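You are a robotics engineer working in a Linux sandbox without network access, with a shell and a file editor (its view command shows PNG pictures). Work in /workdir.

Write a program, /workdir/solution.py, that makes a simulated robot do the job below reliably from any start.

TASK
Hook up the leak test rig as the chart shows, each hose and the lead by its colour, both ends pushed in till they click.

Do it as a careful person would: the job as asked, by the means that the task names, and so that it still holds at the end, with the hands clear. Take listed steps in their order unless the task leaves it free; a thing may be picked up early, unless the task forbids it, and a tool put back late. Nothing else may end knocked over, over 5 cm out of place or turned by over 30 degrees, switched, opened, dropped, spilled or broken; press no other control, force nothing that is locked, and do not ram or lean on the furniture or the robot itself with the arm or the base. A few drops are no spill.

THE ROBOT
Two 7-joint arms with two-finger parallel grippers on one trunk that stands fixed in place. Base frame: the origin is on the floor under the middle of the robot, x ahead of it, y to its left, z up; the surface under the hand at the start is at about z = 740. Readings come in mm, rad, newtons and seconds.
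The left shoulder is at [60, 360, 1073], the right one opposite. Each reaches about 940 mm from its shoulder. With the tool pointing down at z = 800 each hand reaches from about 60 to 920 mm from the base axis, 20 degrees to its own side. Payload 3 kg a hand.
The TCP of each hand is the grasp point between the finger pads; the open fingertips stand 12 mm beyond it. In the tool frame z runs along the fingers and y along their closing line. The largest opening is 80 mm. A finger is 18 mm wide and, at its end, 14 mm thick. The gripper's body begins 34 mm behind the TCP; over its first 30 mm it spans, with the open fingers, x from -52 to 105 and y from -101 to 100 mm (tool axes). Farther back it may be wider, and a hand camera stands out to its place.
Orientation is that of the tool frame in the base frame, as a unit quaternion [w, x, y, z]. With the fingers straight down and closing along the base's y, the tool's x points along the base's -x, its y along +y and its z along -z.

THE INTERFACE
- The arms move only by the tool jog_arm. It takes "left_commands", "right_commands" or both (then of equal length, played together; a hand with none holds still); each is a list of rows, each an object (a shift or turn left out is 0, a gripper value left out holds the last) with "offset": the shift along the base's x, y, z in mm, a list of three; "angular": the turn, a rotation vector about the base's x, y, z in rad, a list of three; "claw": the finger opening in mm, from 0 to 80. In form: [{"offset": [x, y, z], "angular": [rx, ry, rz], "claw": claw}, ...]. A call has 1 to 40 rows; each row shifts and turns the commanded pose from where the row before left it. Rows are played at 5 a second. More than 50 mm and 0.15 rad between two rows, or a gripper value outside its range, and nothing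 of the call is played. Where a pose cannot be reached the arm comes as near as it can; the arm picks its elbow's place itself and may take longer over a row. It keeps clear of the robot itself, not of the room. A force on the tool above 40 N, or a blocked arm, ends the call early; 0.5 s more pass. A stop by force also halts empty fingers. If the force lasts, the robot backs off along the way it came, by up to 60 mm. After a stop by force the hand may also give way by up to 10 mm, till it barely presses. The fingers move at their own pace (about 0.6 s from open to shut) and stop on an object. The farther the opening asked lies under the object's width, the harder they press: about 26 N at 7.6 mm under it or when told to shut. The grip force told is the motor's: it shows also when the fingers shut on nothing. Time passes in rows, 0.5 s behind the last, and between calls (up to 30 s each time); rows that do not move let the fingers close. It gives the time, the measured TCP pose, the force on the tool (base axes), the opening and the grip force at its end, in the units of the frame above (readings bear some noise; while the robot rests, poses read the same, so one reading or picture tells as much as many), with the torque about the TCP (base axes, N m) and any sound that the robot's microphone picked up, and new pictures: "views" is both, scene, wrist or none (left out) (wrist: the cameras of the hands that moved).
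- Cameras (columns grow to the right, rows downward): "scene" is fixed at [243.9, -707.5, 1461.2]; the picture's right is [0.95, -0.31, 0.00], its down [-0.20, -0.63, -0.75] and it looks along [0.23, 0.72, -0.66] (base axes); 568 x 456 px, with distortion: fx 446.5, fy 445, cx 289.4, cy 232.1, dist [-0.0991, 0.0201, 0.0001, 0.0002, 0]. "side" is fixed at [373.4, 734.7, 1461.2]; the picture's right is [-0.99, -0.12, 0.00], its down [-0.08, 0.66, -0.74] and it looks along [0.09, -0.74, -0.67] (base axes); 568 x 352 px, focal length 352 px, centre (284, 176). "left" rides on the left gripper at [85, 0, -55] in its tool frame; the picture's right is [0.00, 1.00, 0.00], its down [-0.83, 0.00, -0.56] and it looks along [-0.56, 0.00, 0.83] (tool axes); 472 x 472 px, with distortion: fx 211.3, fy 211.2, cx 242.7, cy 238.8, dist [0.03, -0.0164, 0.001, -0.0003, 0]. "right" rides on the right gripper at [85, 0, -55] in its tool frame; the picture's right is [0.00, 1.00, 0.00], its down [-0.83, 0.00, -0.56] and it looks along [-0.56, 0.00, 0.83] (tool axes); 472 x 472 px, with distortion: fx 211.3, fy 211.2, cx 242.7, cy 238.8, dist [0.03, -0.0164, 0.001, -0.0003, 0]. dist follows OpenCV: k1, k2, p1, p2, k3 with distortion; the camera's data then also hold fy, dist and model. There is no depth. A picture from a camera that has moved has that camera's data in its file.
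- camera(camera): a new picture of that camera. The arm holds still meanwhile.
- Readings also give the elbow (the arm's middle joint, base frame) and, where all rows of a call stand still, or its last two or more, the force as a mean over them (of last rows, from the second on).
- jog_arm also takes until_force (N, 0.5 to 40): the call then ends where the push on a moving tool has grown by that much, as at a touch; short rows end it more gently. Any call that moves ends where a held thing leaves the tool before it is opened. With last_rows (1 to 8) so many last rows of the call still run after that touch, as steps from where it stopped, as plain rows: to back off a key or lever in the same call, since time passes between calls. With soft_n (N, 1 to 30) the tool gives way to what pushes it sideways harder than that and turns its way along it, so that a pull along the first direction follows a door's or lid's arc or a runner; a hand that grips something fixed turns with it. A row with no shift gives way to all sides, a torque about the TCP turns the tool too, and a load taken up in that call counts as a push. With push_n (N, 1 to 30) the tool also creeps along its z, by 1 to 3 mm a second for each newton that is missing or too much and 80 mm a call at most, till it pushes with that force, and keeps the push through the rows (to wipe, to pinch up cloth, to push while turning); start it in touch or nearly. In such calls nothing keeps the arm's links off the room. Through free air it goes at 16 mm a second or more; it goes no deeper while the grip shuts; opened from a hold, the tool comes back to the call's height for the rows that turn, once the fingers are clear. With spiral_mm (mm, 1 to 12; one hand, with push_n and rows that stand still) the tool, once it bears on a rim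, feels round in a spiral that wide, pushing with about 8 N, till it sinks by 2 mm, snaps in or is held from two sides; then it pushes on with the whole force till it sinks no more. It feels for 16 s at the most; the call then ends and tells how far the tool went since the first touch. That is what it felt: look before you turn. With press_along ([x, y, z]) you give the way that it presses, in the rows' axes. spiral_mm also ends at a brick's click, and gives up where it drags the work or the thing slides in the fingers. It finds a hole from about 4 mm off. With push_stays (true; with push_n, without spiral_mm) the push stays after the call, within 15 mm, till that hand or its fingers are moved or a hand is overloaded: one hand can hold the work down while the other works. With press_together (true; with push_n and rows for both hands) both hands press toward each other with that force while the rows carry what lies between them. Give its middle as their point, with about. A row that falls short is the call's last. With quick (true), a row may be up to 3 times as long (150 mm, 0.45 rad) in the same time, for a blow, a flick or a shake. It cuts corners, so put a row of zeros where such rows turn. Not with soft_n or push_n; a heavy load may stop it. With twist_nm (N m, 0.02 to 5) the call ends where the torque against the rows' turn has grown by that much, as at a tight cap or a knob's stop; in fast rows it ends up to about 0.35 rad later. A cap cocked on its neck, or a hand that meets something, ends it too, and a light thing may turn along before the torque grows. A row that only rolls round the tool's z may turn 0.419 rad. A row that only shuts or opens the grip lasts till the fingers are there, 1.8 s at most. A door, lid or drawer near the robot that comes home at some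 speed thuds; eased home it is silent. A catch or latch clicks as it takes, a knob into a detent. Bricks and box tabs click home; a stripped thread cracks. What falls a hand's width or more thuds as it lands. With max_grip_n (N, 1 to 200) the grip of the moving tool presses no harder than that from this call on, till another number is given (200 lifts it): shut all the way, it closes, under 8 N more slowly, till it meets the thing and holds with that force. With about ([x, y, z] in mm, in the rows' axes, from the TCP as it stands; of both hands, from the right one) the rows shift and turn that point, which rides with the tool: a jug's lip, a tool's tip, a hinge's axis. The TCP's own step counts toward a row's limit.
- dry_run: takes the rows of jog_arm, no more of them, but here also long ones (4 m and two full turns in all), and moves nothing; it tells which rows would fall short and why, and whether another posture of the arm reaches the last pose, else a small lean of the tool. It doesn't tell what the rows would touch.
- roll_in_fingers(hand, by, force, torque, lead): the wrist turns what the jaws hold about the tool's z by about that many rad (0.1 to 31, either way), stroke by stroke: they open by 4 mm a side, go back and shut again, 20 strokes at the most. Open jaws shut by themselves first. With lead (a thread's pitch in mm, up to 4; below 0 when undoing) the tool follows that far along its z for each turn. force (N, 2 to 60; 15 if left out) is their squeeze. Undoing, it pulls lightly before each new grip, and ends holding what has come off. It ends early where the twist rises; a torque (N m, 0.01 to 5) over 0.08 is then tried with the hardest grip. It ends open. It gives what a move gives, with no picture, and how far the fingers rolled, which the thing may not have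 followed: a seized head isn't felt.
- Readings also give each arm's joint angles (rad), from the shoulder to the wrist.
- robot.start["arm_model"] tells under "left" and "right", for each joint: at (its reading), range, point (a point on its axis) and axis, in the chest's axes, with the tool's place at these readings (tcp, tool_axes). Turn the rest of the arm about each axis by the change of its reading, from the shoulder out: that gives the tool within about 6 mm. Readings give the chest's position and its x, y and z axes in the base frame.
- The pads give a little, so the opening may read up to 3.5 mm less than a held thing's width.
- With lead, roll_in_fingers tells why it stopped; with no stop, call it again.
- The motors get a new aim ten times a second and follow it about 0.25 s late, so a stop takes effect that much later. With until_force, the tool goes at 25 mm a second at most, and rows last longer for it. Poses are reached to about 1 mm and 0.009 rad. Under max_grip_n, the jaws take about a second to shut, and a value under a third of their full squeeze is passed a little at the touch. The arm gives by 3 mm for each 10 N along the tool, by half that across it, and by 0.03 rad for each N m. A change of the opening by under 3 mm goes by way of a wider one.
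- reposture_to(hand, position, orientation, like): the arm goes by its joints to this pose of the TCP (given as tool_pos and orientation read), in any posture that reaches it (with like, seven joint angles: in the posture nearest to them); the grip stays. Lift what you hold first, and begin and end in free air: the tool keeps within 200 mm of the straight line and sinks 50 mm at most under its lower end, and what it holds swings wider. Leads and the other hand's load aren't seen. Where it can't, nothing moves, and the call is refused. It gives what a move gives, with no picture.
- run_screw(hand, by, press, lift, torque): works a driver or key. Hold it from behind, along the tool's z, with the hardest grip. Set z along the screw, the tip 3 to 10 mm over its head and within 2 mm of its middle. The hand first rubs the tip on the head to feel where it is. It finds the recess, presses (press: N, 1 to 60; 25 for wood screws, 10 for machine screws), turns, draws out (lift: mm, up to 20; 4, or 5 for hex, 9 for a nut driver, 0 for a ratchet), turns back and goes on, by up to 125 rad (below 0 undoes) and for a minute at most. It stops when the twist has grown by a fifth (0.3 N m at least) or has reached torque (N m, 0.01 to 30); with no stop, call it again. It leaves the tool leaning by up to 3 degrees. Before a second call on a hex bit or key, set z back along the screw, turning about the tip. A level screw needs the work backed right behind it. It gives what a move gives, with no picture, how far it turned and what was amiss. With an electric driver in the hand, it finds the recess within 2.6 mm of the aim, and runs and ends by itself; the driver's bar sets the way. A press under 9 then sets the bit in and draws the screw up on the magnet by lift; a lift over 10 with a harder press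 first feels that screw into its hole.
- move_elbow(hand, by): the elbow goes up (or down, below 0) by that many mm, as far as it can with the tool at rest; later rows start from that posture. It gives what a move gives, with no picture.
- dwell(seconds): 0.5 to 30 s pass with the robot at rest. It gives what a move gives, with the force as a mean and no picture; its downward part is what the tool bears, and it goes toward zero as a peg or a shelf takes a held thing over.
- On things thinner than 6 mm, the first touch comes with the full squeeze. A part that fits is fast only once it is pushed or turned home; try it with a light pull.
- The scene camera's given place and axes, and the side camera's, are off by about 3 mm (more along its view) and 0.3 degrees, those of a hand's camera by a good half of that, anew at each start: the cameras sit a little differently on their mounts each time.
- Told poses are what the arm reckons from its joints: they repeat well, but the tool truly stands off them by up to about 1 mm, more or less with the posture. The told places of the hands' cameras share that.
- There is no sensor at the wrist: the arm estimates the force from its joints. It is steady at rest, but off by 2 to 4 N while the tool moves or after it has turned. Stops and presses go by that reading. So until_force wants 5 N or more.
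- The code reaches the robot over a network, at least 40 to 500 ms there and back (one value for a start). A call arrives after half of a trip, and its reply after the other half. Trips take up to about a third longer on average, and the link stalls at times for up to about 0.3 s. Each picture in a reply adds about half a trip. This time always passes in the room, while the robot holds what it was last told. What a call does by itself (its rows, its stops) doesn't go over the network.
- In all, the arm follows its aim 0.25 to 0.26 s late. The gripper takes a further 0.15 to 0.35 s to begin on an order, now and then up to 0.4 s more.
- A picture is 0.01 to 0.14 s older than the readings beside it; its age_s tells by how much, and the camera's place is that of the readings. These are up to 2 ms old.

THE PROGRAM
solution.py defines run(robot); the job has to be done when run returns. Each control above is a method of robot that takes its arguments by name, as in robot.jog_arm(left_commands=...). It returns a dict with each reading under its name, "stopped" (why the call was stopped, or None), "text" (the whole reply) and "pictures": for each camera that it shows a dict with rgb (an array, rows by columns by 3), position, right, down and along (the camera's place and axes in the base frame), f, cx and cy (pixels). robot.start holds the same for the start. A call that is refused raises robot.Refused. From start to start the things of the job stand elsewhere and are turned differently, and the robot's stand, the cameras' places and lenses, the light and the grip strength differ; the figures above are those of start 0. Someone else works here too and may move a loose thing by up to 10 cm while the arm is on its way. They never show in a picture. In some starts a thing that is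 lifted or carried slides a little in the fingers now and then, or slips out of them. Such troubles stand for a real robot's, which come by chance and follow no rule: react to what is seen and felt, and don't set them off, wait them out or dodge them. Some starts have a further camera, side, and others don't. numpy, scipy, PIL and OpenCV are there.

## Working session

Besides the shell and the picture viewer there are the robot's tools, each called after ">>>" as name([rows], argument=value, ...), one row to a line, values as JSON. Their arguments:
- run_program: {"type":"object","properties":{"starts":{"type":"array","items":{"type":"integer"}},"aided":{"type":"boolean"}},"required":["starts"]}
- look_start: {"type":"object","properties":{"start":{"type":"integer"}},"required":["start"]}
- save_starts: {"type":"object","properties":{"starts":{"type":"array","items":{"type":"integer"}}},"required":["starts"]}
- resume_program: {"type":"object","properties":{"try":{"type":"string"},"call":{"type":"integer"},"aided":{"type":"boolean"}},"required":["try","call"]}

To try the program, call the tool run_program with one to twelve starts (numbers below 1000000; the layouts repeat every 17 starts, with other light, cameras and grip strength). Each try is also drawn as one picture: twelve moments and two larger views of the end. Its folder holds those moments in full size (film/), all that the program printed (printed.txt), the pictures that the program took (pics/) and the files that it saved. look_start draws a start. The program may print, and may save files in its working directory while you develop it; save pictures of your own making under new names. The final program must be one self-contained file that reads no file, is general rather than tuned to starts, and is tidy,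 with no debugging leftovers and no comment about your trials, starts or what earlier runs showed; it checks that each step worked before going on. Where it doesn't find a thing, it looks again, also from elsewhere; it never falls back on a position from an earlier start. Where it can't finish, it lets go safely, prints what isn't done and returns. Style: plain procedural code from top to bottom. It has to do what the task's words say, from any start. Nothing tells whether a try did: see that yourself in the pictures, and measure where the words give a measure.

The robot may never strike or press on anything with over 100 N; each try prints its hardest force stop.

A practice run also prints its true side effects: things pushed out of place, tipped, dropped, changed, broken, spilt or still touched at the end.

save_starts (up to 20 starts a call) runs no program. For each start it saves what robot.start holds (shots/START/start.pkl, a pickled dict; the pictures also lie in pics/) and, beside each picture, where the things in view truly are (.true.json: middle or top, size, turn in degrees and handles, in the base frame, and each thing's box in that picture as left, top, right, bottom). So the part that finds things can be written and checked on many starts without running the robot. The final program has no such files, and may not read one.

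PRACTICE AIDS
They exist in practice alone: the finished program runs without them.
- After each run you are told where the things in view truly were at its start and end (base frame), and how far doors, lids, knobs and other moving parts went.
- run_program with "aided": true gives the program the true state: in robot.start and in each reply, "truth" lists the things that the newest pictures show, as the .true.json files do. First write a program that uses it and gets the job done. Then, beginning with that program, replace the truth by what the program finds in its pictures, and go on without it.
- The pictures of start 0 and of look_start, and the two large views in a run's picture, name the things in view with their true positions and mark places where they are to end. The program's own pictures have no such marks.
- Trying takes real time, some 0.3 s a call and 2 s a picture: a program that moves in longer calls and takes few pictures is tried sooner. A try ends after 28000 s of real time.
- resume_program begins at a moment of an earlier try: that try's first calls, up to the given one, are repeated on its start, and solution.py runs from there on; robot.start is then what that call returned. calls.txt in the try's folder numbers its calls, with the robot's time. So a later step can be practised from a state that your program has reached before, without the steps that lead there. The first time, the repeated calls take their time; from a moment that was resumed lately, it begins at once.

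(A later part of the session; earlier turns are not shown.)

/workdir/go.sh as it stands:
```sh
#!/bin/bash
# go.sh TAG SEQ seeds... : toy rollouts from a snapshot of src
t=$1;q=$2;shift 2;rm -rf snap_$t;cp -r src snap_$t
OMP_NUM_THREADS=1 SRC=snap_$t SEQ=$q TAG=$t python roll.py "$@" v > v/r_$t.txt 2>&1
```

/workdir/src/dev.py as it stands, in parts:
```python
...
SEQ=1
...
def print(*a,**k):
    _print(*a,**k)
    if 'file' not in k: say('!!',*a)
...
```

>>> run_program(starts=[81,82,85,86,87,89,90,91,92,93,94,96])

```text
start 81: the program ran to its end; ended at 1348 s after 593 calls; force stops 1, the hardest at 40 N; side effects: none; picture: runs/022_start81/film.png
truly, at the start (base frame, mm): yellow hose middle [317.0, 60.0, 744.0]; yellow coupling middle [314.0, 305.0, 747.0], turned -66.0 degrees; yellow coupling middle [321.0, -185.0, 747.0], turned -134.0 degrees; red hose middle [378.0, -63.0, 744.0]; red coupling middle [374.0, 183.0, 747.0], turned -70.0 degrees; red coupling middle [381.0, -307.0, 747.0], turned -108.0 degrees; blue hose middle [471.0, 232.0, 745.0]; blue coupling middle [420.0, 471.0, 747.0], turned -171.0 degrees; blue coupling middle [514.0, -7.0, 747.0], turned -55.0 degrees; green hose middle [450.0, -96.0, 744.0]; green coupling middle [438.0, 149.0, 747.0], turned -79.0 degrees; green coupling middle [464.0, -340.0, 747.0], turned -76.0 degrees; black lead middle [485.0, 177.0, 743.0]; black plug middle [490.0, 408.0, 747.0], turned -19.0 degrees; black plug middle [466.0, -60.0, 747.0], turned -33.0 degrees; hook-up chart middle [797.0, 133.0, 920.0], turned -91.0 degrees
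truly, at the end (base frame, mm): yellow hose middle [437.0, 211.0, 772.0]; yellow coupling middle [549.0, 350.0, 790.0], turned 90.0 degrees; yellow coupling middle [549.0, 78.0, 790.0], turned -86.0 degrees; red hose middle [445.0, -124.0, 775.0]; red coupling middle [549.0, 30.0, 790.0], turned -134.0 degrees; red coupling middle [549.0, -277.0, 790.0], turned 122.0 degrees; blue hose middle [422.0, 183.0, 767.0]; blue coupling middle [549.0, 235.0, 790.0], turned 90.0 degrees; blue coupling middle [549.0, 126.0, 790.0], turned 90.0 degrees; green hose middle [429.0, -120.0, 766.0]; green coupling middle [549.0, -18.0, 790.0], turned 24.0 degrees; green coupling middle [549.0, -225.0, 790.0], turned 88.0 degrees; black lead middle [426.0, -127.0, 762.0]; black plug middle [546.0, -66.0, 790.0], turned -174.0 degrees; black plug middle [547.0, -173.0, 790.0], turned 81.0 degrees
steps 27 origin [560.1, 36.5, 740.0] [349.8, 234.2, 125.5, 77.4, 29.7, -18.4, -66.0, -172.9, -225.0, -276.8]
All ten ends have clicked home as the chart shows.

start 82: the program ran to its end; ended at 1246 s after 546 calls; force stops 2, the hardest at 40 N; side effects: none; picture: runs/022_start82/film.png
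truly, at the start (base frame, mm): yellow hose middle [332.0, 136.0, 744.0]; yellow coupling middle [325.0, 381.0, 747.0], turned -64.0 degrees; yellow coupling middle [339.0, -109.0, 747.0], turned -137.0 degrees; red hose middle [362.0, -151.0, 744.0]; red coupling middle [350.0, 94.0, 747.0], turned -69.0 degrees; red coupling middle [373.0, -396.0, 747.0], turned -101.0 degrees; blue hose middle [425.0, 19.0, 744.0]; blue coupling middle [453.0, 262.0, 747.0], turned -149.0 degrees; blue coupling middle [396.0, -225.0, 747.0], turned -50.0 degrees; green hose middle [483.0, -196.0, 744.0]; green coupling middle [445.0, 46.0, 747.0], turned -70.0 degrees; green coupling middle [522.0, -438.0, 747.0], turned -64.0 degrees; black lead middle [523.0, -42.0, 743.0]; black plug middle [496.0, 199.0, 747.0], turned -100.0 degrees; black plug middle [550.0, -283.0, 747.0], turned -79.0 degrees
truly, at the end (base frame, mm): yellow hose middle [437.0, 112.0, 772.0]; yellow coupling middle [549.0, 250.0, 790.0], turned 12.0 degrees; yellow coupling middle [549.0, -22.0, 790.0], turned 9.0 degrees; red hose middle [445.0, -225.0, 775.0]; red coupling middle [549.0, -70.0, 790.0], turned -105.0 degrees; red coupling middle [549.0, -377.0, 790.0], turned 109.0 degrees; blue hose middle [423.0, 81.0, 765.0]; blue coupling middle [549.0, 135.0, 790.0], turned -95.0 degrees; blue coupling middle [549.0, 26.0, 790.0], turned 42.0 degrees; green hose middle [428.0, -220.0, 767.0]; green coupling middle [549.0, -118.0, 790.0], turned -120.0 degrees; green coupling middle [549.0, -325.0, 790.0], turned -88.0 degrees; black lead middle [427.0, -239.0, 763.0]; black plug middle [546.0, -166.0, 790.0], turned -81.0 degrees; black plug middle [547.0, -273.0, 790.0], turned 72.0 degrees
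Looking again: the black coupling did not click home
steps 24 origin [560.0, -64.6, 740.0] [249.2, 134.7, 25.4, -21.9, -70.8, -118.8, -166.5, -274.2, -326.0, -378.4]
All ten ends have clicked home as the chart shows.

start 85: the program ran to its end; ended at 1081 s after 560 calls; force stops 1, the hardest at 40 N; side effects: none; picture: runs/022_start85/film.png
truly, at the start (base frame, mm): yellow hose middle [372.0, 108.0, 744.0]; yellow coupling middle [359.0, 353.0, 747.0], turned -64.0 degrees; yellow coupling middle [385.0, -137.0, 747.0], turned -131.0 degrees; red hose middle [486.0, -111.0, 745.0]; red coupling middle [419.0, 123.0, 747.0], turned -144.0 degrees; red coupling middle [550.0, -345.0, 747.0], turned -19.0 degrees; blue hose middle [496.0, 27.0, 745.0]; blue coupling middle [491.0, 270.0, 747.0], turned -59.0 degrees; blue coupling middle [449.0, -211.0, 748.0], turned 71.0 degrees; green hose middle [512.0, -113.0, 744.0]; green coupling middle [548.0, 128.0, 747.0], turned -70.0 degrees; green coupling middle [458.0, -351.0, 747.0], turned -66.0 degrees; black lead middle [572.0, 42.0, 743.0]; black plug middle [575.0, 284.0, 747.0], turned -83.0 degrees; black plug middle [560.0, -200.0, 747.0], turned -80.0 degrees; hook-up chart middle [857.0, -52.0, 920.0], turned -96.0 degrees
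truly, at the end (base frame, mm): yellow hose middle [486.0, 163.0, 771.0]; yellow coupling middle [599.0, 300.0, 789.0], turned 149.0 degrees; yellow coupling middle [598.0, 28.0, 790.0], turned -135.0 degrees; red hose middle [496.0, -174.0, 770.0]; red coupling middle [599.0, -20.0, 790.0], turned 40.0 degrees; red coupling middle [599.0, -327.0, 790.0], turned 104.0 degrees; blue hose middle [473.0, 131.0, 765.0]; blue coupling middle [599.0, 185.0, 790.0], turned 96.0 degrees; blue coupling middle [599.0, 76.0, 790.0], turned 127.0 degrees; green hose middle [479.0, -169.0, 765.0]; green coupling middle [599.0, -68.0, 790.0], turned 106.0 degrees; green coupling middle [599.0, -275.0, 790.0], turned 95.0 degrees; black lead middle [472.0, -161.0, 768.0]; black plug middle [596.0, -116.0, 790.0], turned 90.0 degrees; black plug middle [596.0, -223.0, 790.0], turned 90.0 degrees
steps 26 origin [610.6, -13.0, 740.0] [300.8, 185.6, 76.2, 27.8, -20.1, -68.4, -116.0, -223.2, -274.8, -326.7]
All ten ends have clicked home as the chart shows.

start 86: the program ran to its end; ended at 847 s after 407 calls; force stops 1, the hardest at 40 N; side effects: none; picture: runs/022_start86/film.png
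truly, at the start (base frame, mm): yellow hose middle [435.0, 113.0, 744.0]; yellow coupling middle [445.0, 358.0, 747.0], turned -69.0 degrees; yellow coupling middle [425.0, -132.0, 747.0], turned -137.0 degrees; red hose middle [539.0, -203.0, 744.0]; red coupling middle [481.0, 33.0, 747.0], turned -150.0 degrees; red coupling middle [603.0, -438.0, 747.0], turned -141.0 degrees; blue hose middle [572.0, -96.0, 744.0]; blue coupling middle [544.0, 147.0, 747.0], turned -139.0 degrees; blue coupling middle [599.0, -339.0, 747.0], turned -34.0 degrees; green hose middle [525.0, -268.0, 745.0]; green coupling middle [545.0, -24.0, 747.0], turned 43.0 degrees; green coupling middle [537.0, -510.0, 747.0], turned -53.0 degrees; black lead middle [630.0, 46.0, 743.0]; black plug middle [608.0, 287.0, 747.0], turned -101.0 degrees; black plug middle [651.0, -196.0, 747.0], turned -80.0 degrees; hook-up chart middle [916.0, -188.0, 920.0], turned -101.0 degrees
truly, at the end (base frame, mm): yellow hose middle [537.0, 112.0, 772.0]; yellow coupling middle [649.0, 250.0, 790.0], turned 56.0 degrees; yellow coupling middle [649.0, -22.0, 790.0], turned -26.0 degrees; red hose middle [546.0, -224.0, 769.0]; red coupling middle [649.0, -70.0, 790.0], turned 101.0 degrees; red coupling middle [649.0, -377.0, 790.0], turned 112.0 degrees; blue hose middle [523.0, 81.0, 765.0]; blue coupling middle [649.0, 135.0, 790.0], turned -93.0 degrees; blue coupling middle [649.0, 26.0, 790.0], turned -57.0 degrees; green hose middle [528.0, -219.0, 767.0]; green coupling middle [649.0, -118.0, 790.0], turned 129.0 degrees; green coupling middle [649.0, -325.0, 790.0], turned 154.0 degrees; black lead middle [527.0, -230.0, 761.0]; black plug middle [647.0, -166.0, 790.0], turned -114.0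 degrees; black plug middle [646.0, -273.0, 790.0], turned -59.0 degrees
Looking again: the right hand did not get where it should (stopped in row 32 (right hand): the force on the tool passed its limit at 40 N (the readings are from after the stop); the commanded pose is now the measured one)
steps 18 origin [660.4, -63.8, 740.0] [250.0, 136.7, 26.9, -21.5, -69.9, -117.7, -166.2, -273.2, -325.6, -377.6]
All ten ends have clicked home as the chart shows.

start 87: the program ran to its end; ended at 1121 s after 545 calls; force stops 1, the hardest at 40 N; side effects: none; picture: runs/022_start87/film.png
truly, at the start (base frame, mm): yellow hose middle [418.0, -106.0, 744.0]; yellow coupling middle [403.0, 138.0, 747.0], turned -63.0 degrees; yellow coupling middle [432.0, -351.0, 747.0], turned -131.0 degrees; red hose middle [558.0, -326.0, 745.0]; red coupling middle [624.0, -89.0, 747.0], turned -103.0 degrees; red coupling middle [503.0, -564.0, 747.0], turned -88.0 degrees; blue hose middle [575.0, -26.0, 745.0]; blue coupling middle [623.0, 214.0, 747.0], turned -159.0 degrees; blue coupling middle [524.0, -266.0, 747.0], turned 14.0 degrees; green hose middle [482.0, -105.0, 744.0]; green coupling middle [449.0, 137.0, 747.0], turned -70.0 degrees; green coupling middle [515.0, -348.0, 747.0], turned -61.0 degrees; black lead middle [561.0, -69.0, 743.0]; black plug middle [545.0, 172.0, 747.0], turned -102.0 degrees; black plug middle [599.0, -308.0, 747.0], turned -71.0 degrees
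truly, at the end (base frame, mm): yellow hose middle [537.0, 62.0, 772.0]; yellow coupling middle [649.0, 200.0, 790.0], turned 99.0 degrees; yellow coupling middle [649.0, -72.0, 790.0], turned 42.0 degrees; red hose middle [545.0, -274.0, 775.0]; red coupling middle [649.0, -120.0, 790.0], turned 82.0 degrees; red coupling middle [649.0, -427.0, 790.0], turned 91.0 degrees; blue hose middle [523.0, 31.0, 765.0]; blue coupling middle [649.0, 85.0, 790.0], turned 85.0 degrees; blue coupling middle [649.0, -24.0, 790.0], turned 76.0 degrees; green hose middle [528.0, -270.0, 767.0]; green coupling middle [649.0, -168.0, 790.0], turned -92.0 degrees; green coupling middle [649.0, -375.0, 790.0], turned -82.0 degrees; black lead middle [523.0, -266.0, 763.0]; black plug middle [647.0, -216.0, 790.0], turned 160.0 degrees; black plug middle [647.0, -323.0, 790.0], turned 80.0 degrees
steps 25 origin [659.1, -113.4, 740.0] [200.1, 84.6, -24.1, -72.1, -120.1, -168.2, -216.0, -323.0, -374.7, -426.9]
All ten ends have clicked home as the chart shows.

start 89: the program ran to its end; ended at 978 s after 482 calls; force stops 1, the hardest at 40 N; side effects: none; picture: runs/022_start89/film.png
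truly, at the start (base frame, mm): yellow hose middle [265.0, 170.0, 744.0]; yellow coupling middle [258.0, 414.0, 747.0], turned -65.0 degrees; yellow coupling middle [272.0, -75.0, 747.0], turned -133.0 degrees; red hose middle [337.0, 69.0, 744.0]; red coupling middle [313.0, 313.0, 747.0], turned -65.0 degrees; red coupling middle [361.0, -174.0, 747.0], turned -103.0 degrees; blue hose middle [434.0, 61.0, 744.0]; blue coupling middle [409.0, 305.0, 747.0], turned -102.0 degrees; blue coupling middle [462.0, -183.0, 747.0], turned -43.0 degrees; green hose middle [409.0, -69.0, 744.0]; green coupling middle [403.0, 176.0, 747.0], turned -76.0 degrees; green coupling middle [415.0, -314.0, 747.0], turned -67.0 degrees; black lead middle [479.0, 221.0, 743.0]; black plug middle [494.0, 463.0, 747.0], turned -107.0 degrees; black plug middle [499.0, -18.0, 747.0], turned -57.0 degrees; hook-up chart middle [756.0, 66.0, 920.0], turned -96.0 degrees
truly, at the end (base frame, mm): yellow hose middle [387.0, 263.0, 772.0]; yellow coupling middle [499.0, 400.0, 790.0], turned -37.0 degrees; yellow coupling middle [499.0, 128.0, 790.0], turned 73.0 degrees; red hose middle [395.0, -74.0, 774.0]; red coupling middle [499.0, 80.0, 790.0], turned 9.0 degrees; red coupling middle [499.0, -227.0, 790.0], turned 77.0 degrees; blue hose middle [373.0, 231.0, 765.0]; blue coupling middle [499.0, 285.0, 790.0], turned -178.0 degrees; blue coupling middle [499.0, 176.0, 790.0], turned -9.0 degrees; green hose middle [379.0, -69.0, 765.0]; green coupling middle [499.0, 32.0, 790.0], turned -98.0 degrees; green coupling middle [499.0, -175.0, 790.0], turned -162.0 degrees; black lead middle [373.0, -67.0, 764.0]; black plug middle [496.0, -16.0, 790.0], turned 133.0 degrees; black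 plug middle [496.0, -123.0, 790.0], turned -16.0 degrees
Looking again: it found no way there; nothing moved
Looking again: the right hand did not get where it should (it fell short)
steps 21 origin [510.2, 86.3, 740.0] [399.7, 284.2, 175.4, 127.6, 79.5, 31.8, -16.6, -123.1, -175.0, -227.0]
All ten ends have clicked home as the chart shows.

start 90: the program ran to its end; ended at 1183 s after 613 calls; force stops 0; side effects: none; picture: runs/022_start90/film.png
truly, at the start (base frame, mm): yellow hose middle [419.0, 103.0, 744.0]; yellow coupling middle [405.0, 347.0, 747.0], turned -50.0 degrees; yellow coupling middle [435.0, -142.0, 748.0], turned 95.0 degrees; red hose middle [543.0, -288.0, 744.0]; red coupling middle [540.0, -43.0, 747.0], turned -67.0 degrees; red coupling middle [518.0, -531.0, 747.0], turned -140.0 degrees; blue hose middle [431.0, -73.0, 744.0]; blue coupling middle [478.0, 168.0, 747.0], turned -142.0 degrees; blue coupling middle [383.0, -313.0, 747.0], turned -100.0 degrees; green hose middle [581.0, -209.0, 744.0]; green coupling middle [577.0, 35.0, 747.0], turned -71.0 degrees; green coupling middle [594.0, -454.0, 747.0], turned -83.0 degrees; black lead middle [512.0, -74.0, 743.0]; black plug middle [566.0, 160.0, 747.0], turned -113.0 degrees; black plug middle [409.0, -291.0, 747.0], turned -126.0 degrees; hook-up chart middle [865.0, -159.0, 920.0], turned -101.0 degrees
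truly, at the end (base frame, mm): yellow hose middle [487.0, 112.0, 772.0]; yellow coupling middle [599.0, 250.0, 790.0], turned 13.0 degrees; yellow coupling middle [599.0, -22.0, 790.0], turned 54.0 degrees; red hose middle [499.0, -224.0, 764.0]; red coupling middle [599.0, -70.0, 790.0], turned -119.0 degrees; red coupling middle [599.0, -377.0, 790.0], turned 105.0 degrees; blue hose middle [473.0, 83.0, 764.0]; blue coupling middle [599.0, 135.0, 790.0], turned 173.0 degrees; blue coupling middle [599.0, 26.0, 790.0], turned 43.0 degrees; green hose middle [478.0, -220.0, 766.0]; green coupling middle [599.0, -118.0, 790.0], turned -114.0 degrees; green coupling middle [599.0, -325.0, 790.0], turned 86.0 degrees; black lead middle [476.0, -218.0, 763.0]; black plug middle [597.0, -166.0, 790.0], turned 170.0 degrees; black plug middle [596.0, -273.0, 790.0], turned -7.0 degrees
Looking again: the right hand did not get where it should (stopped in row 3 (right hand): the force on the tool changed by as much as was asked; the commanded pose now lies on the row's line, as far along as the tool got)
steps 29 origin [610.7, -64.7, 740.0] [247.5, 134.8, 26.6, -22.4, -70.1, -118.0, -166.2, -272.7, -325.1, -376.9]
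All ten ends have clicked home as the chart shows.

start 91: the program ran to its end; ended at 844 s after 397 calls; force stops 1, the hardest at 40 N; side effects: none; picture: runs/022_start91/film.png
truly, at the start (base frame, mm): yellow hose middle [278.0, 104.0, 744.0]; yellow coupling middle [294.0, 348.0, 747.0], turned -70.0 degrees; yellow coupling middle [261.0, -141.0, 747.0], turned -138.0 degrees; red hose middle [330.0, -29.0, 744.0]; red coupling middle [308.0, 216.0, 747.0], turned -65.0 degrees; red coupling middle [352.0, -273.0, 747.0], turned -103.0 degrees; blue hose middle [418.0, 165.0, 744.0]; blue coupling middle [381.0, 407.0, 747.0], turned -133.0 degrees; blue coupling middle [456.0, -77.0, 747.0], turned -34.0 degrees; green hose middle [416.0, -33.0, 744.0]; green coupling middle [384.0, 210.0, 747.0], turned -71.0 degrees; green coupling middle [448.0, -275.0, 747.0], turned -66.0 degrees; black lead middle [464.0, 40.0, 743.0]; black plug middle [442.0, 281.0, 747.0], turned -101.0 degrees; black plug middle [486.0, -202.0, 747.0], turned -80.0 degrees; hook-up chart middle [783.0, 130.0, 920.0], turned -89.0 degrees
truly, at the end (base frame, mm): yellow hose middle [387.0, 212.0, 772.0]; yellow coupling middle [499.0, 350.0, 790.0], turned 89.0 degrees; yellow coupling middle [499.0, 78.0, 790.0], turned -105.0 degrees; red hose middle [395.0, -124.0, 776.0]; red coupling middle [499.0, 30.0, 790.0], turned -23.0 degrees; red coupling middle [499.0, -277.0, 790.0], turned -110.0 degrees; blue hose middle [373.0, 181.0, 765.0]; blue coupling middle [499.0, 235.0, 790.0], turned 86.0 degrees; blue coupling middle [499.0, 126.0, 790.0], turned 28.0 degrees; green hose middle [378.0, -119.0, 767.0]; green coupling middle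 [499.0, -18.0, 790.0], turned 147.0 degrees; green coupling middle [499.0, -225.0, 790.0], turned 77.0 degrees; black lead middle [374.0, -127.0, 763.0]; black plug middle [496.0, -66.0, 790.0], turned -155.0 degrees; black plug middle [497.0, -173.0, 790.0], turned 3.0 degrees
Looking again: the right hand did not get where it should (it fell short)
Looking again: the right hand did not get where it should (it fell short)
steps 17 origin [509.0, 36.7, 740.0] [350.0, 234.1, 125.2, 77.5, 29.2, -18.4, -66.9, -173.3, -225.1, -276.7]
All ten ends have clicked home as the chart shows.

start 92: the program ran to its end; ended at 1531 s after 679 calls; force stops 2, the hardest at 40 N; side effects: none; picture: runs/022_start92/film.png
truly, at the start (base frame, mm): yellow hose middle [497.0, 142.0, 744.0]; yellow coupling middle [457.0, 384.0, 747.0], turned -64.0 degrees; yellow coupling middle [534.0, -101.0, 747.0], turned -103.0 degrees; red hose middle [497.0, -94.0, 744.0]; red coupling middle [467.0, 149.0, 747.0], turned -66.0 degrees; red coupling middle [530.0, -337.0, 747.0], turned -72.0 degrees; blue hose middle [558.0, 67.0, 744.0]; blue coupling middle [565.0, 311.0, 747.0], turned -143.0 degrees; blue coupling middle [583.0, -174.0, 748.0], turned 104.0 degrees; green hose middle [593.0, -19.0, 745.0]; green coupling middle [650.0, 220.0, 748.0], turned 77.0 degrees; green coupling middle [541.0, -258.0, 747.0], turned -76.0 degrees; black lead middle [631.0, 64.0, 743.0]; black plug middle [632.0, 307.0, 747.0], turned -104.0 degrees; black plug middle [625.0, -178.0, 747.0], turned -81.0 degrees; hook-up chart middle [918.0, -12.0, 920.0], turned -99.0 degrees
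truly, at the end (base frame, mm): yellow hose middle [539.0, 264.0, 764.0]; yellow coupling middle [649.0, 400.0, 790.0], turned 76.0 degrees; yellow coupling middle [649.0, 128.0, 790.0], turned 82.0 degrees; red hose middle [544.0, -73.0, 780.0]; red coupling middle [649.0, 80.0, 790.0], turned 138.0 degrees; red coupling middle [649.0, -227.0, 790.0], turned 117.0 degrees; blue hose middle [523.0, 231.0, 766.0]; blue coupling middle [649.0, 285.0, 790.0], turned -149.0 degrees; blue coupling middle [649.0, 176.0, 790.0], turned -129.0 degrees; green hose middle [528.0, -72.0, 770.0]; green coupling middle [649.0, 32.0, 790.0], turned -15.0 degrees; green coupling middle [649.0, -175.0, 790.0], turned -153.0 degrees; black lead middle [523.0, -72.0, 765.0]; black plug middle [646.0, -16.0, 790.0], turned -178.0 degrees; black plug middle [646.0, -123.0, 790.0], turned 13.0 degrees
steps 32 origin [661.6, 87.8, 740.0] [401.8, 285.1, 176.1, 127.4, 79.7, 32.0, -16.3, -122.6, -174.2, -226.3]
All ten ends have clicked home as the chart shows.

start 93: the program ran to its end; ended at 879 s after 447 calls; force stops 1, the hardest at 40 N; side effects: none; picture: runs/022_start93/film.png
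truly, at the start (base frame, mm): yellow hose middle [493.0, 133.0, 744.0]; yellow coupling middle [514.0, 377.0, 747.0], turned -72.0 degrees; yellow coupling middle [471.0, -111.0, 747.0], turned -140.0 degrees; red hose middle [544.0, -92.0, 744.0]; red coupling middle [530.0, 152.0, 747.0], turned -67.0 degrees; red coupling middle [558.0, -337.0, 747.0], turned -105.0 degrees; blue hose middle [697.0, 204.0, 744.0]; blue coupling middle [703.0, 449.0, 747.0], turned -143.0 degrees; blue coupling middle [691.0, -41.0, 747.0], turned -45.0 degrees; green hose middle [589.0, -183.0, 744.0]; green coupling middle [577.0, 62.0, 747.0], turned -76.0 degrees; green coupling middle [602.0, -428.0, 747.0], turned -70.0 degrees; black lead middle [632.0, -4.0, 743.0]; black plug middle [642.0, 238.0, 747.0], turned -109.0 degrees; black plug middle [622.0, -246.0, 747.0], turned -88.0 degrees
truly, at the end (base frame, mm): yellow hose middle [587.0, 161.0, 772.0]; yellow coupling middle [699.0, 300.0, 790.0], turned 25.0 degrees; yellow coupling middle [699.0, 28.0, 790.0], turned 60.0 degrees; red hose middle [595.0, -175.0, 774.0]; red coupling middle [699.0, -20.0, 790.0], turned 131.0 degrees; red coupling middle [699.0, -327.0, 790.0], turned 97.0 degrees; blue hose middle [573.0, 130.0, 765.0]; blue coupling middle [699.0, 185.0, 790.0], turned 117.0 degrees; blue coupling middle [699.0, 76.0, 790.0], turned 80.0 degrees; green hose middle [579.0, -170.0, 765.0]; green coupling middle [699.0, -68.0, 790.0], turned -166.0 degrees; green coupling middle [699.0, -275.0, 790.0], turned 101.0 degrees; black lead middle [572.0, -168.0, 765.0]; black plug middle [696.0, -116.0, 790.0], turned -163.0 degrees; black plug middle [696.0, -223.0, 790.0], turned 77.0 degrees
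steps 20 origin [709.4, -16.4, 740.0] [295.0, 182.7, 73.8, 25.9, -22.2, -70.1, -117.8, -223.9, -276.1, -327.8]
All ten ends have clicked home as the chart shows.

start 94: the program ran to its end; ended at 757 s after 391 calls; force stops 0; side effects: none; picture: runs/022_start94/film.png
truly, at the start (base frame, mm): yellow hose middle [383.0, -10.0, 744.0]; yellow coupling middle [407.0, 234.0, 747.0], turned -72.0 degrees; yellow coupling middle [359.0, -254.0, 747.0], turned -140.0 degrees; red hose middle [444.0, -221.0, 744.0]; red coupling middle [411.0, 22.0, 747.0], turned -70.0 degrees; red coupling middle [472.0, -464.0, 747.0], turned -164.0 degrees; blue hose middle [462.0, -36.0, 744.0]; blue coupling middle [477.0, 205.0, 747.0], turned -175.0 degrees; blue coupling middle [475.0, -279.0, 747.0], turned -75.0 degrees; green hose middle [441.0, -153.0, 746.0]; green coupling middle [517.0, 78.0, 747.0], turned -5.0 degrees; green coupling middle [408.0, -394.0, 747.0], turned -97.0 degrees; black lead middle [555.0, 90.0, 743.0]; black plug middle [552.0, 333.0, 747.0], turned -106.0 degrees; black plug middle [558.0, -152.0, 747.0], turned -84.0 degrees; seals bin middle [963.0, 440.0, 1103.0], turned -90.0 degrees
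truly, at the end (base frame, mm): yellow hose middle [489.0, 163.0, 764.0]; yellow coupling middle [599.0, 300.0, 790.0], turned 35.0 degrees; yellow coupling middle [599.0, 28.0, 790.0], turned -53.0 degrees; red hose middle [494.0, -174.0, 776.0]; red coupling middle [599.0, -20.0, 790.0], turned 99.0 degrees; red coupling middle [599.0, -327.0, 790.0], turned 174.0 degrees; blue hose middle [473.0, 132.0, 766.0]; blue coupling middle [599.0, 185.0, 790.0], turned -105.0 degrees; blue coupling middle [599.0, 76.0, 790.0], turned 31.0 degrees; green hose middle [478.0, -170.0, 767.0]; green coupling middle [599.0, -68.0, 790.0], turned 127.0 degrees; green coupling middle [599.0, -275.0, 790.0], turned 77.0 degrees; black lead middle [473.0, -175.0, 763.0]; black plug middle [596.0, -116.0, 790.0], turned 97.0 degrees; black plug middle [596.0, -223.0, 790.0], turned 40.0 degrees
steps 17 origin [609.7, -14.1, 740.0] [298.8, 185.0, 76.1, 27.9, -20.6, -68.3, -116.4, -223.1, -275.0, -327.0]
All ten ends have clicked home as the chart shows.

start 96: the program ran to its end; ended at 1628 s after 818 calls; force stops 3, the hardest at 40 N; side effects: none; picture: runs/022_start96/film.png
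truly, at the start (base frame, mm): yellow hose middle [325.0, 76.0, 744.0]; yellow coupling middle [365.0, 318.0, 747.0], turned -76.0 degrees; yellow coupling middle [285.0, -166.0, 747.0], turned -144.0 degrees; red hose middle [406.0, -130.0, 744.0]; red coupling middle [382.0, 114.0, 747.0], turned -136.0 degrees; red coupling middle [432.0, -373.0, 747.0], turned -84.0 degrees; blue hose middle [462.0, -44.0, 744.0]; blue coupling middle [479.0, 201.0, 747.0], turned -160.0 degrees; blue coupling middle [447.0, -288.0, 747.0], turned -46.0 degrees; green hose middle [375.0, -243.0, 745.0]; green coupling middle [420.0, -3.0, 748.0], turned 73.0 degrees; green coupling middle [353.0, -487.0, 747.0], turned -105.0 degrees; black lead middle [452.0, 45.0, 744.0]; black plug middle [434.0, 287.0, 747.0], turned -70.0 degrees; black plug middle [488.0, -195.0, 747.0], turned 140.0 degrees
truly, at the end (base frame, mm): yellow hose middle [387.0, 63.0, 772.0]; yellow coupling middle [499.0, 200.0, 790.0], turned 99.0 degrees; yellow coupling middle [499.0, -72.0, 790.0], turned 84.0 degrees; red hose middle [398.0, -274.0, 766.0]; red coupling middle [499.0, -120.0, 790.0], turned -17.0 degrees; red coupling middle [499.0, -427.0, 790.0], turned -119.0 degrees; blue hose middle [373.0, 33.0, 765.0]; blue coupling middle [499.0, 85.0, 790.0], turned -112.0 degrees; blue coupling middle [499.0, -24.0, 790.0], turned -101.0 degrees; green hose middle [378.0, -268.0, 768.0]; green coupling middle [499.0, -168.0, 790.0], turned 107.0 degrees; green coupling middle [499.0, -375.0, 790.0], turned 102.0 degrees; black lead middle [373.0, -265.0, 763.0]; black plug middle [497.0, -216.0, 790.0], turned 113.0 degrees; black plug middle [497.0, -323.0, 790.0], turned 66.0 degrees
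Looking again: the right hand did not get where it should (stopped in row 19 (right hand): the force on the tool changed by as much as was asked; the commanded pose now lies on the row's line, as far along as the tool got)
Looking again: the left hand did not get where it should (it fell short)
steps 38 origin [510.1, -112.5, 740.0] [200.6, 85.9, -23.1, -71.2, -119.2, -167.3, -215.0, -321.9, -373.8, -425.7]
All ten ends have clicked home as the chart shows.
```

```bash
cd /workdir && cp -r src src_v4
python - <<'E'
import glob
for f in sorted(glob.glob('runs/022_*/log.txt')):
    for blk in open(f).read().split('\n#')[1:]:
        if 'LIMIT40' in blk or '!! Look' in blk or 'unseen' in blk:
            L=blk.split('\n');print(f[14:16],L[0].split('cpu')[0])
            for l in L[1:]:
                if 'LIMIT40' in l or '!! Look' in l or 'unseen' in l or ('jog' in l and '!! Look' in blk) or 'touch' in l: print('     ',l[:125])
E
grep -h sweep runs/022_*/log.txt | awk '{print $2}' | tr -d '[]' | sort -n | awk '{a[NR]=$1} END{print NR,a[1],a[int(NR/4)],a[int(NR/2)]}'; cut -c1-60 v/r_b.txt
```

```text
81 12 t=611 blue grip49 left [-105, 418, 12, 74, 0] -> [-135, 573, 44, 79, 0] 
        jog {'until_force': 6} at [-104.9, 414.7, 12.4, 74.3, 0.0] F [-0.2, 0.2, 0.9] None LIMIT40 stopped in row 27 (l
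        touch 0.4 [-0.2, 0.2, 0.9]
82 1 t=78 red grip49 right [-188, -326, 12, -87, 0] -> [-201, -490, 44, -74, 0] 
        jog {'until_force': 6} at [-190.0, -324.1, 12.4, -87.6, -0.4] F [-0.6, 0.1, -0.9] None LIMIT40 stopped in row 14 (r
        touch 0.4 [-0.6, 0.1, -0.9]
82 10 t=531 black plug0 right [-123, -63, 15, 60, 35] -> [-52, -102, 58, 0, 35] 
        touch 0.8 [0.0, 1.0, 0.0]
        jog {'until_force': 16} at [-27.7, -101.3, 59.5, 0.2, 34.7] F [1.3, 0.9, -0.3] None stopped in row 11 (r
        jog {'push_n': 16, 'spiral_mm': 6} at [-24.1, -101.6, 61.1, 0.7, 32.9] F [-6.3, 8.8, -7.7] None 
        jog {'push_n': 14} at [-23.4, -101.9, 63.0, 0.5, 28.6] F [-15.4, 10.1, -6.1] None 
        jog {'push_n': 14} at [-24.1, -101.9, 61.6, 0.6, 32.8] F [-14.0, 7.2, -4.2] None 
        jog {'push_n': 14} at [-24.5, -102.0, 60.1, 0.7, 37.0] F [-15.1, 8.5, -3.5] None 
        jog {'push_n': 14} at [-23.7, -102.0, 61.9, 0.6, 33.0] F [-14.0, 7.0, -3.2] None 
        jog {'until_force': 16} at [-31.5, -101.7, 56.3, 0.2, 34.8] F [-1.7, -1.2, 0.0] None stopped in row 9 (ri
        jog {'push_n': 16, 'spiral_mm': 6} at [-26.0, -101.1, 60.9, 0.2, 34.6] F [-1.7, -1.6, 0.4] None stopped in row 5 (ri
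        jog {'push_n': 14} at [-25.1, -101.3, 62.9, 0.5, 30.1] F [-14.7, -3.2, 5.6] None 
        jog {'push_n': 14} at [-25.5, -101.0, 60.9, 0.3, 34.2] F [-15.2, -3.9, 3.1] None 
        jog {'push_n': 14} at [-25.5, -100.6, 58.7, 0.3, 38.5] F [-12.8, -3.7, 0.6] None 
        jog {'push_n': 14} at [-24.5, -101.0, 60.9, 0.2, 34.1] F [-13.2, -2.7, 1.8] None 
        jog {'until_force': 16} at [-25.8, -101.3, 61.1, 0.5, 35.2] F [0.5, 2.1, 0.2] None stopped in row 9 (ri
        jog {'push_n': 16, 'spiral_mm': 6} at [-22.6, -100.9, 63.9, 0.3, 35.3] F [-6.4, 0.7, 1.6] None 
        jog {'push_n': 14} at [-21.4, -100.3, 65.3, 0.4, 30.8] F [-13.9, -0.5, 2.6] None 
        jog {'push_n': 14} at [-22.6, -100.4, 63.7, 0.3, 34.9] F [-15.3, -0.6, 2.1] None 
        jog {'push_n': 14} at [-23.2, -100.3, 61.7, -0.2, 38.9] F [-14.7, 0.6, -0.4] None 
        jog {'push_n': 14} at [-22.3, -100.6, 63.6, 0.2, 34.9] F [-14.1, -0.2, -0.3] None 
      !! Looking again: the black coupling did not click home
        touch 7.2 [-0.7, -0.5, -0.1]
82 23 t=1199 red plug1 right [-221, -363, 15, -88, 35] -> [-52, -314, 58, 0, 35] 
        jog {'until_force': 6} at [-221.6, -363.2, 14.8, -88.1, 34.7] F [0.4, -1.4, 0.2] None LIMIT40 stopped in row 14 (r
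        touch -0.2 [0.4, -1.4, 0.2]
85 15 t=648 red grip0 left [-202, -54, 12, 107, 0] -> [-220, -26, 44, 93, 0] 
        jog {'until_force': 6} at [-201.4, -57.3, 12.2, 105.6, -0.2] F [-0.8, -1.3, -2.0] None LIMIT40 stopped in row 14 (l
        touch 0.2 [-0.8, -1.3, -2.0]
86 5 t=251 black press36 right [-34, -12, 15, -180, -29] -> [-117, -482, 15, -180, -29] 
        touch 1.8 [-1.1, 0.4, 0.4]
        jog {'until_force': 20} at [-117.1, -293.8, 15.1, -179.9, -28.8] F [0.8, 0.6, 1.0] None LIMIT40 stopped in row 32 (r
      !! Looking again: the right hand did not get where it should (stopped in row 32 (right hand): the force on the tool passed it
87 20 t=905 green plug1 right [-227, -418, 15, -92, 35] -> [-52, -261, 58, 0, 35] 
        jog {'until_force': 6} at [-227.7, -417.4, 15.5, -91.7, 35.0] F [0.3, 0.9, 1.2] None LIMIT40 stopped in row 13 (r
        touch 0.5 [0.3, 0.9, 1.2]
89 3 t=150 yellow pinch8 right [-150, 114, 12, -84, 0] -> [-219, 100, 44, -40, 0] 
        jog {'until_force': 6} at [-151.6, 112.9, 12.6, -87.5, 0.2] F [2.5, -1.0, 1.8] None LIMIT40 stopped in row 13 (r
        touch 0.6 [2.5, -1.0, 1.8]
89 12 t=575 blue plug0 left [-136, 104, 15, -83, 35] -> [-52, 89, 58, 0, 35] 
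        touch 0.3 [0.2, 0.2, 1.2]
        jog {'until_force': 16} at [-23.9, 89.7, 58.6, -0.1, 35.1] F [-1.4, 0.8, -1.1] snap stopped in row 16 (l
        jog {'push_n': 12} at [-23.9, 89.6, 58.7, -0.1, 34.9] F [-9.7, 2.4, -0.9] None 
      !! Looking again: it found no way there; nothing moved
89 17 t=794 yellow plug0 right [-164, 47, 15, -44, 35] -> [-52, 41, 58, 0, 35] 
        touch 0.3 [-0.3, -0.9, 0.9]
        jog {'until_force': 16} at [-23.8, 42.0, 58.8, -0.3, 34.8] F [1.1, -2.5, -0.1] snap stopped in row 16 (r
        jog {'push_n': 12} at [-23.8, 42.0, 58.7, -0.2, 34.9] F [-11.4, -6.6, 2.8] None 
      !! Looking again: the right hand did not get where it should (it fell short)
90 11 t=471 red press15 right [-119, -133, 12, -179, 0] -> [-78, -129, 12, -179, 0] 
        touch 4.9 [-0.9, -0.2, 1.8]
        jog {'until_force': 20} at [-105.2, -132.0, 16.8, -178.5, 0.1] F [-0.7, -1.8, 7.3] None stopped in row 3 (ri
      !! Looking again: the right hand did not get where it should (stopped in row 3 (right hand): the force on the tool changed by
91 1 t=80 red grip49 right [-158, -306, 12, -85, 0] -> [-196, -458, 44, -70, 0] 
        jog {'until_force': 6} at [-158.3, -303.6, 12.5, -85.2, 0.2] F [0.3, 1.0, 0.9] None LIMIT40 stopped in row 14 (r
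        touch 0.5 [0.3, 1.0, 0.9]
91 13 t=662 yellow plug0 right [-235, 58, 15, -99, 35] -> [-52, 41, 58, 0, 35] 
        touch 0.4 [-0.4, 0.7, 0.7]
        jog {'until_force': 16} at [-20.8, 41.7, 58.9, 0.2, 34.7] F [1.2, 2.4, 0.1] snap stopped in row 16 (r
        jog {'push_n': 12} at [-20.7, 41.7, 59.1, 0.3, 34.4] F [-11.5, -0.8, 2.4] None 
      !! Looking again: the right hand did not get where it should (it fell short)
91 16 t=800 red plug1 right [-212, -375, 15, -89, 35] -> [-52, -313, 58, 0, 35] 
        touch 0.1 [0.5, 0.8, 1.4]
        jog {'until_force': 16} at [-19.9, -313.2, 58.9, 0.2, 34.4] F [-14.3, 0.2, 4.8] snap 
        jog {'push_n': 12} at [-19.9, -313.2, 58.9, 0.2, 34.6] F [-12.1, -0.1, 4.2] None 
      !! Looking again: the right hand did not get where it should (it fell short)
92 0 t=39 yellow grip49 left [-205, 291, 12, 100, 0] -> [-198, 534, 44, 74, 0] 
        jog {'until_force': 6} at [-205.7, 289.4, 12.5, 101.1, -0.3] F [-0.8, -0.2, 0.1] None LIMIT40 stopped in row 13 (l
        touch 0.5 [-0.8, -0.2, 0.1]
92 14 t=686 green pinch4 right [-92, -274, 12, -167, 0] -> [-125, -147, 44, -172, 0] 
        jog {'until_force': 6} at [-91.3, -272.1, 12.3, -163.6, 0.1] F [1.1, 1.7, -0.8] None LIMIT40 stopped in row 27 (r
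        touch 0.3 [1.1, 1.7, -0.8]
93 15 t=669 green plug1 right [-146, -425, 15, -79, 35] -> [-52, -260, 58, 0, 35] 
        jog {'until_force': 6} at [-145.8, -425.1, 15.0, -78.8, 34.8] F [0.2, -1.6, -0.5] None LIMIT40 stopped in row 14 (r
        touch 0.0 [0.2, -1.6, -0.5]
96 4 t=195 red press40 right [-91, -178, 12, -172, 0] -> [-161, -440, 12, -172, 0] 
        touch 5.7 [0.5, 0.2, 1.3]
        jog {'until_force': 20} at [-161.1, -324.0, 17.2, -171.9, 0.3] F [-1.4, -1.5, 4.7] None stopped in row 19 (r
      !! Looking again: the right hand did not get where it should (stopped in row 19 (right hand): the force on the tool changed b
96 5 t=240 red grip0 left [-132, 72, 12, 84, 0] -> [-106, 29, 44, 61, 0] 
        jog {'until_force': 6} at [-134.5, 66.4, 12.2, 83.8, 0.0] F [0.2, -1.0, 1.3] None LIMIT40 stopped in row 14 (l
        touch 0.2 [0.2, -1.0, 1.3]
96 26 t=1113 black plug0 left [-131, 21, 15, 93, 35] -> [-52, -103, 58, 0, 35] 
        touch -0.2 [-0.1, 0.5, 0.9]
        jog {'until_force': 16} at [-22.3, -103.4, 58.7, -0.2, 34.4] F [0.5, -2.2, -1.1] snap stopped in row 14 (l
        jog {'push_n': 12} at [-22.3, -103.5, 58.6, -0.2, 34.7] F [-11.2, -0.4, 1.4] None 
      !! Looking again: the left hand did not get where it should (it fell short)
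96 27 t=1152 black plug1 right [-84, -437, 15, -63, 35] -> [-52, -209, 58, 0, 35] 
        jog {'until_force': 6} at [-84.3, -435.3, 15.5, -63.3, 35.1] F [-1.3, 0.4, 0.1] None LIMIT40 stopped in row 26 (r
        touch 0.5 [-1.3, 0.4, 0.1]
96 37 t=1585 red plug1 right [-156, -381, 15, -80, 35] -> [-52, -313, 58, 0, 35] 
        jog {'until_force': 6} at [-155.9, -380.2, 15.4, -80.4, 35.0] F [-2.0, -1.5, 0.8] None LIMIT40 stopped in row 13 (r
        touch 0.4 [-2.0, -1.5, 0.8]
119 -135.6 -69.2 -36.7
119: plugged 10 steps 19 cpu 62 edge 47 o=[509, -13]  blu.gr
120: plugged 10 steps 25 cpu 76 edge 49 o=[509, -13]  yel.gr
121: plugged 10 steps 31 cpu 97 edge 45 o=[609, -63]  yel.gr
122: plugged 10 steps 36 cpu 138 edge 27 o=[559, 37]  bla.gr
124: plugged 10 steps 22 cpu 65 edge 15 o=[659, 87]  blu.gri
123: plugged 10 steps 33 cpu 148 edge 1 o=[559, 87]  gre.gri
125: plugged 10 steps 18 cpu 38 edge 35 o=[659, -63]  red.pr
126: plugged 10 steps 17 cpu 44 edge 29 o=[509, -113]  yel.g
127: plugged 10 steps 27 cpu 104 edge 28 o=[659, -13]  blu.g
128: plugged 10 steps 28 cpu 97 edge 45 o=[659, -13]  blu.gr
129: plugged 10 steps 23 cpu 65 edge 33 o=[709, 37]  red.gri
130: plugged 10 steps 25 cpu 104 edge 25 o=[559, -113]  yel.
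131: plugged 10 steps 28 cpu 96 edge 18 o=[709, -113]  blu.g
132: plugged 10 steps 29 cpu 139 edge 20 o=[509, -63]  gre.g
133: plugged 10 steps 28 cpu 102 edge 43 o=[609, -13]  red.p
```

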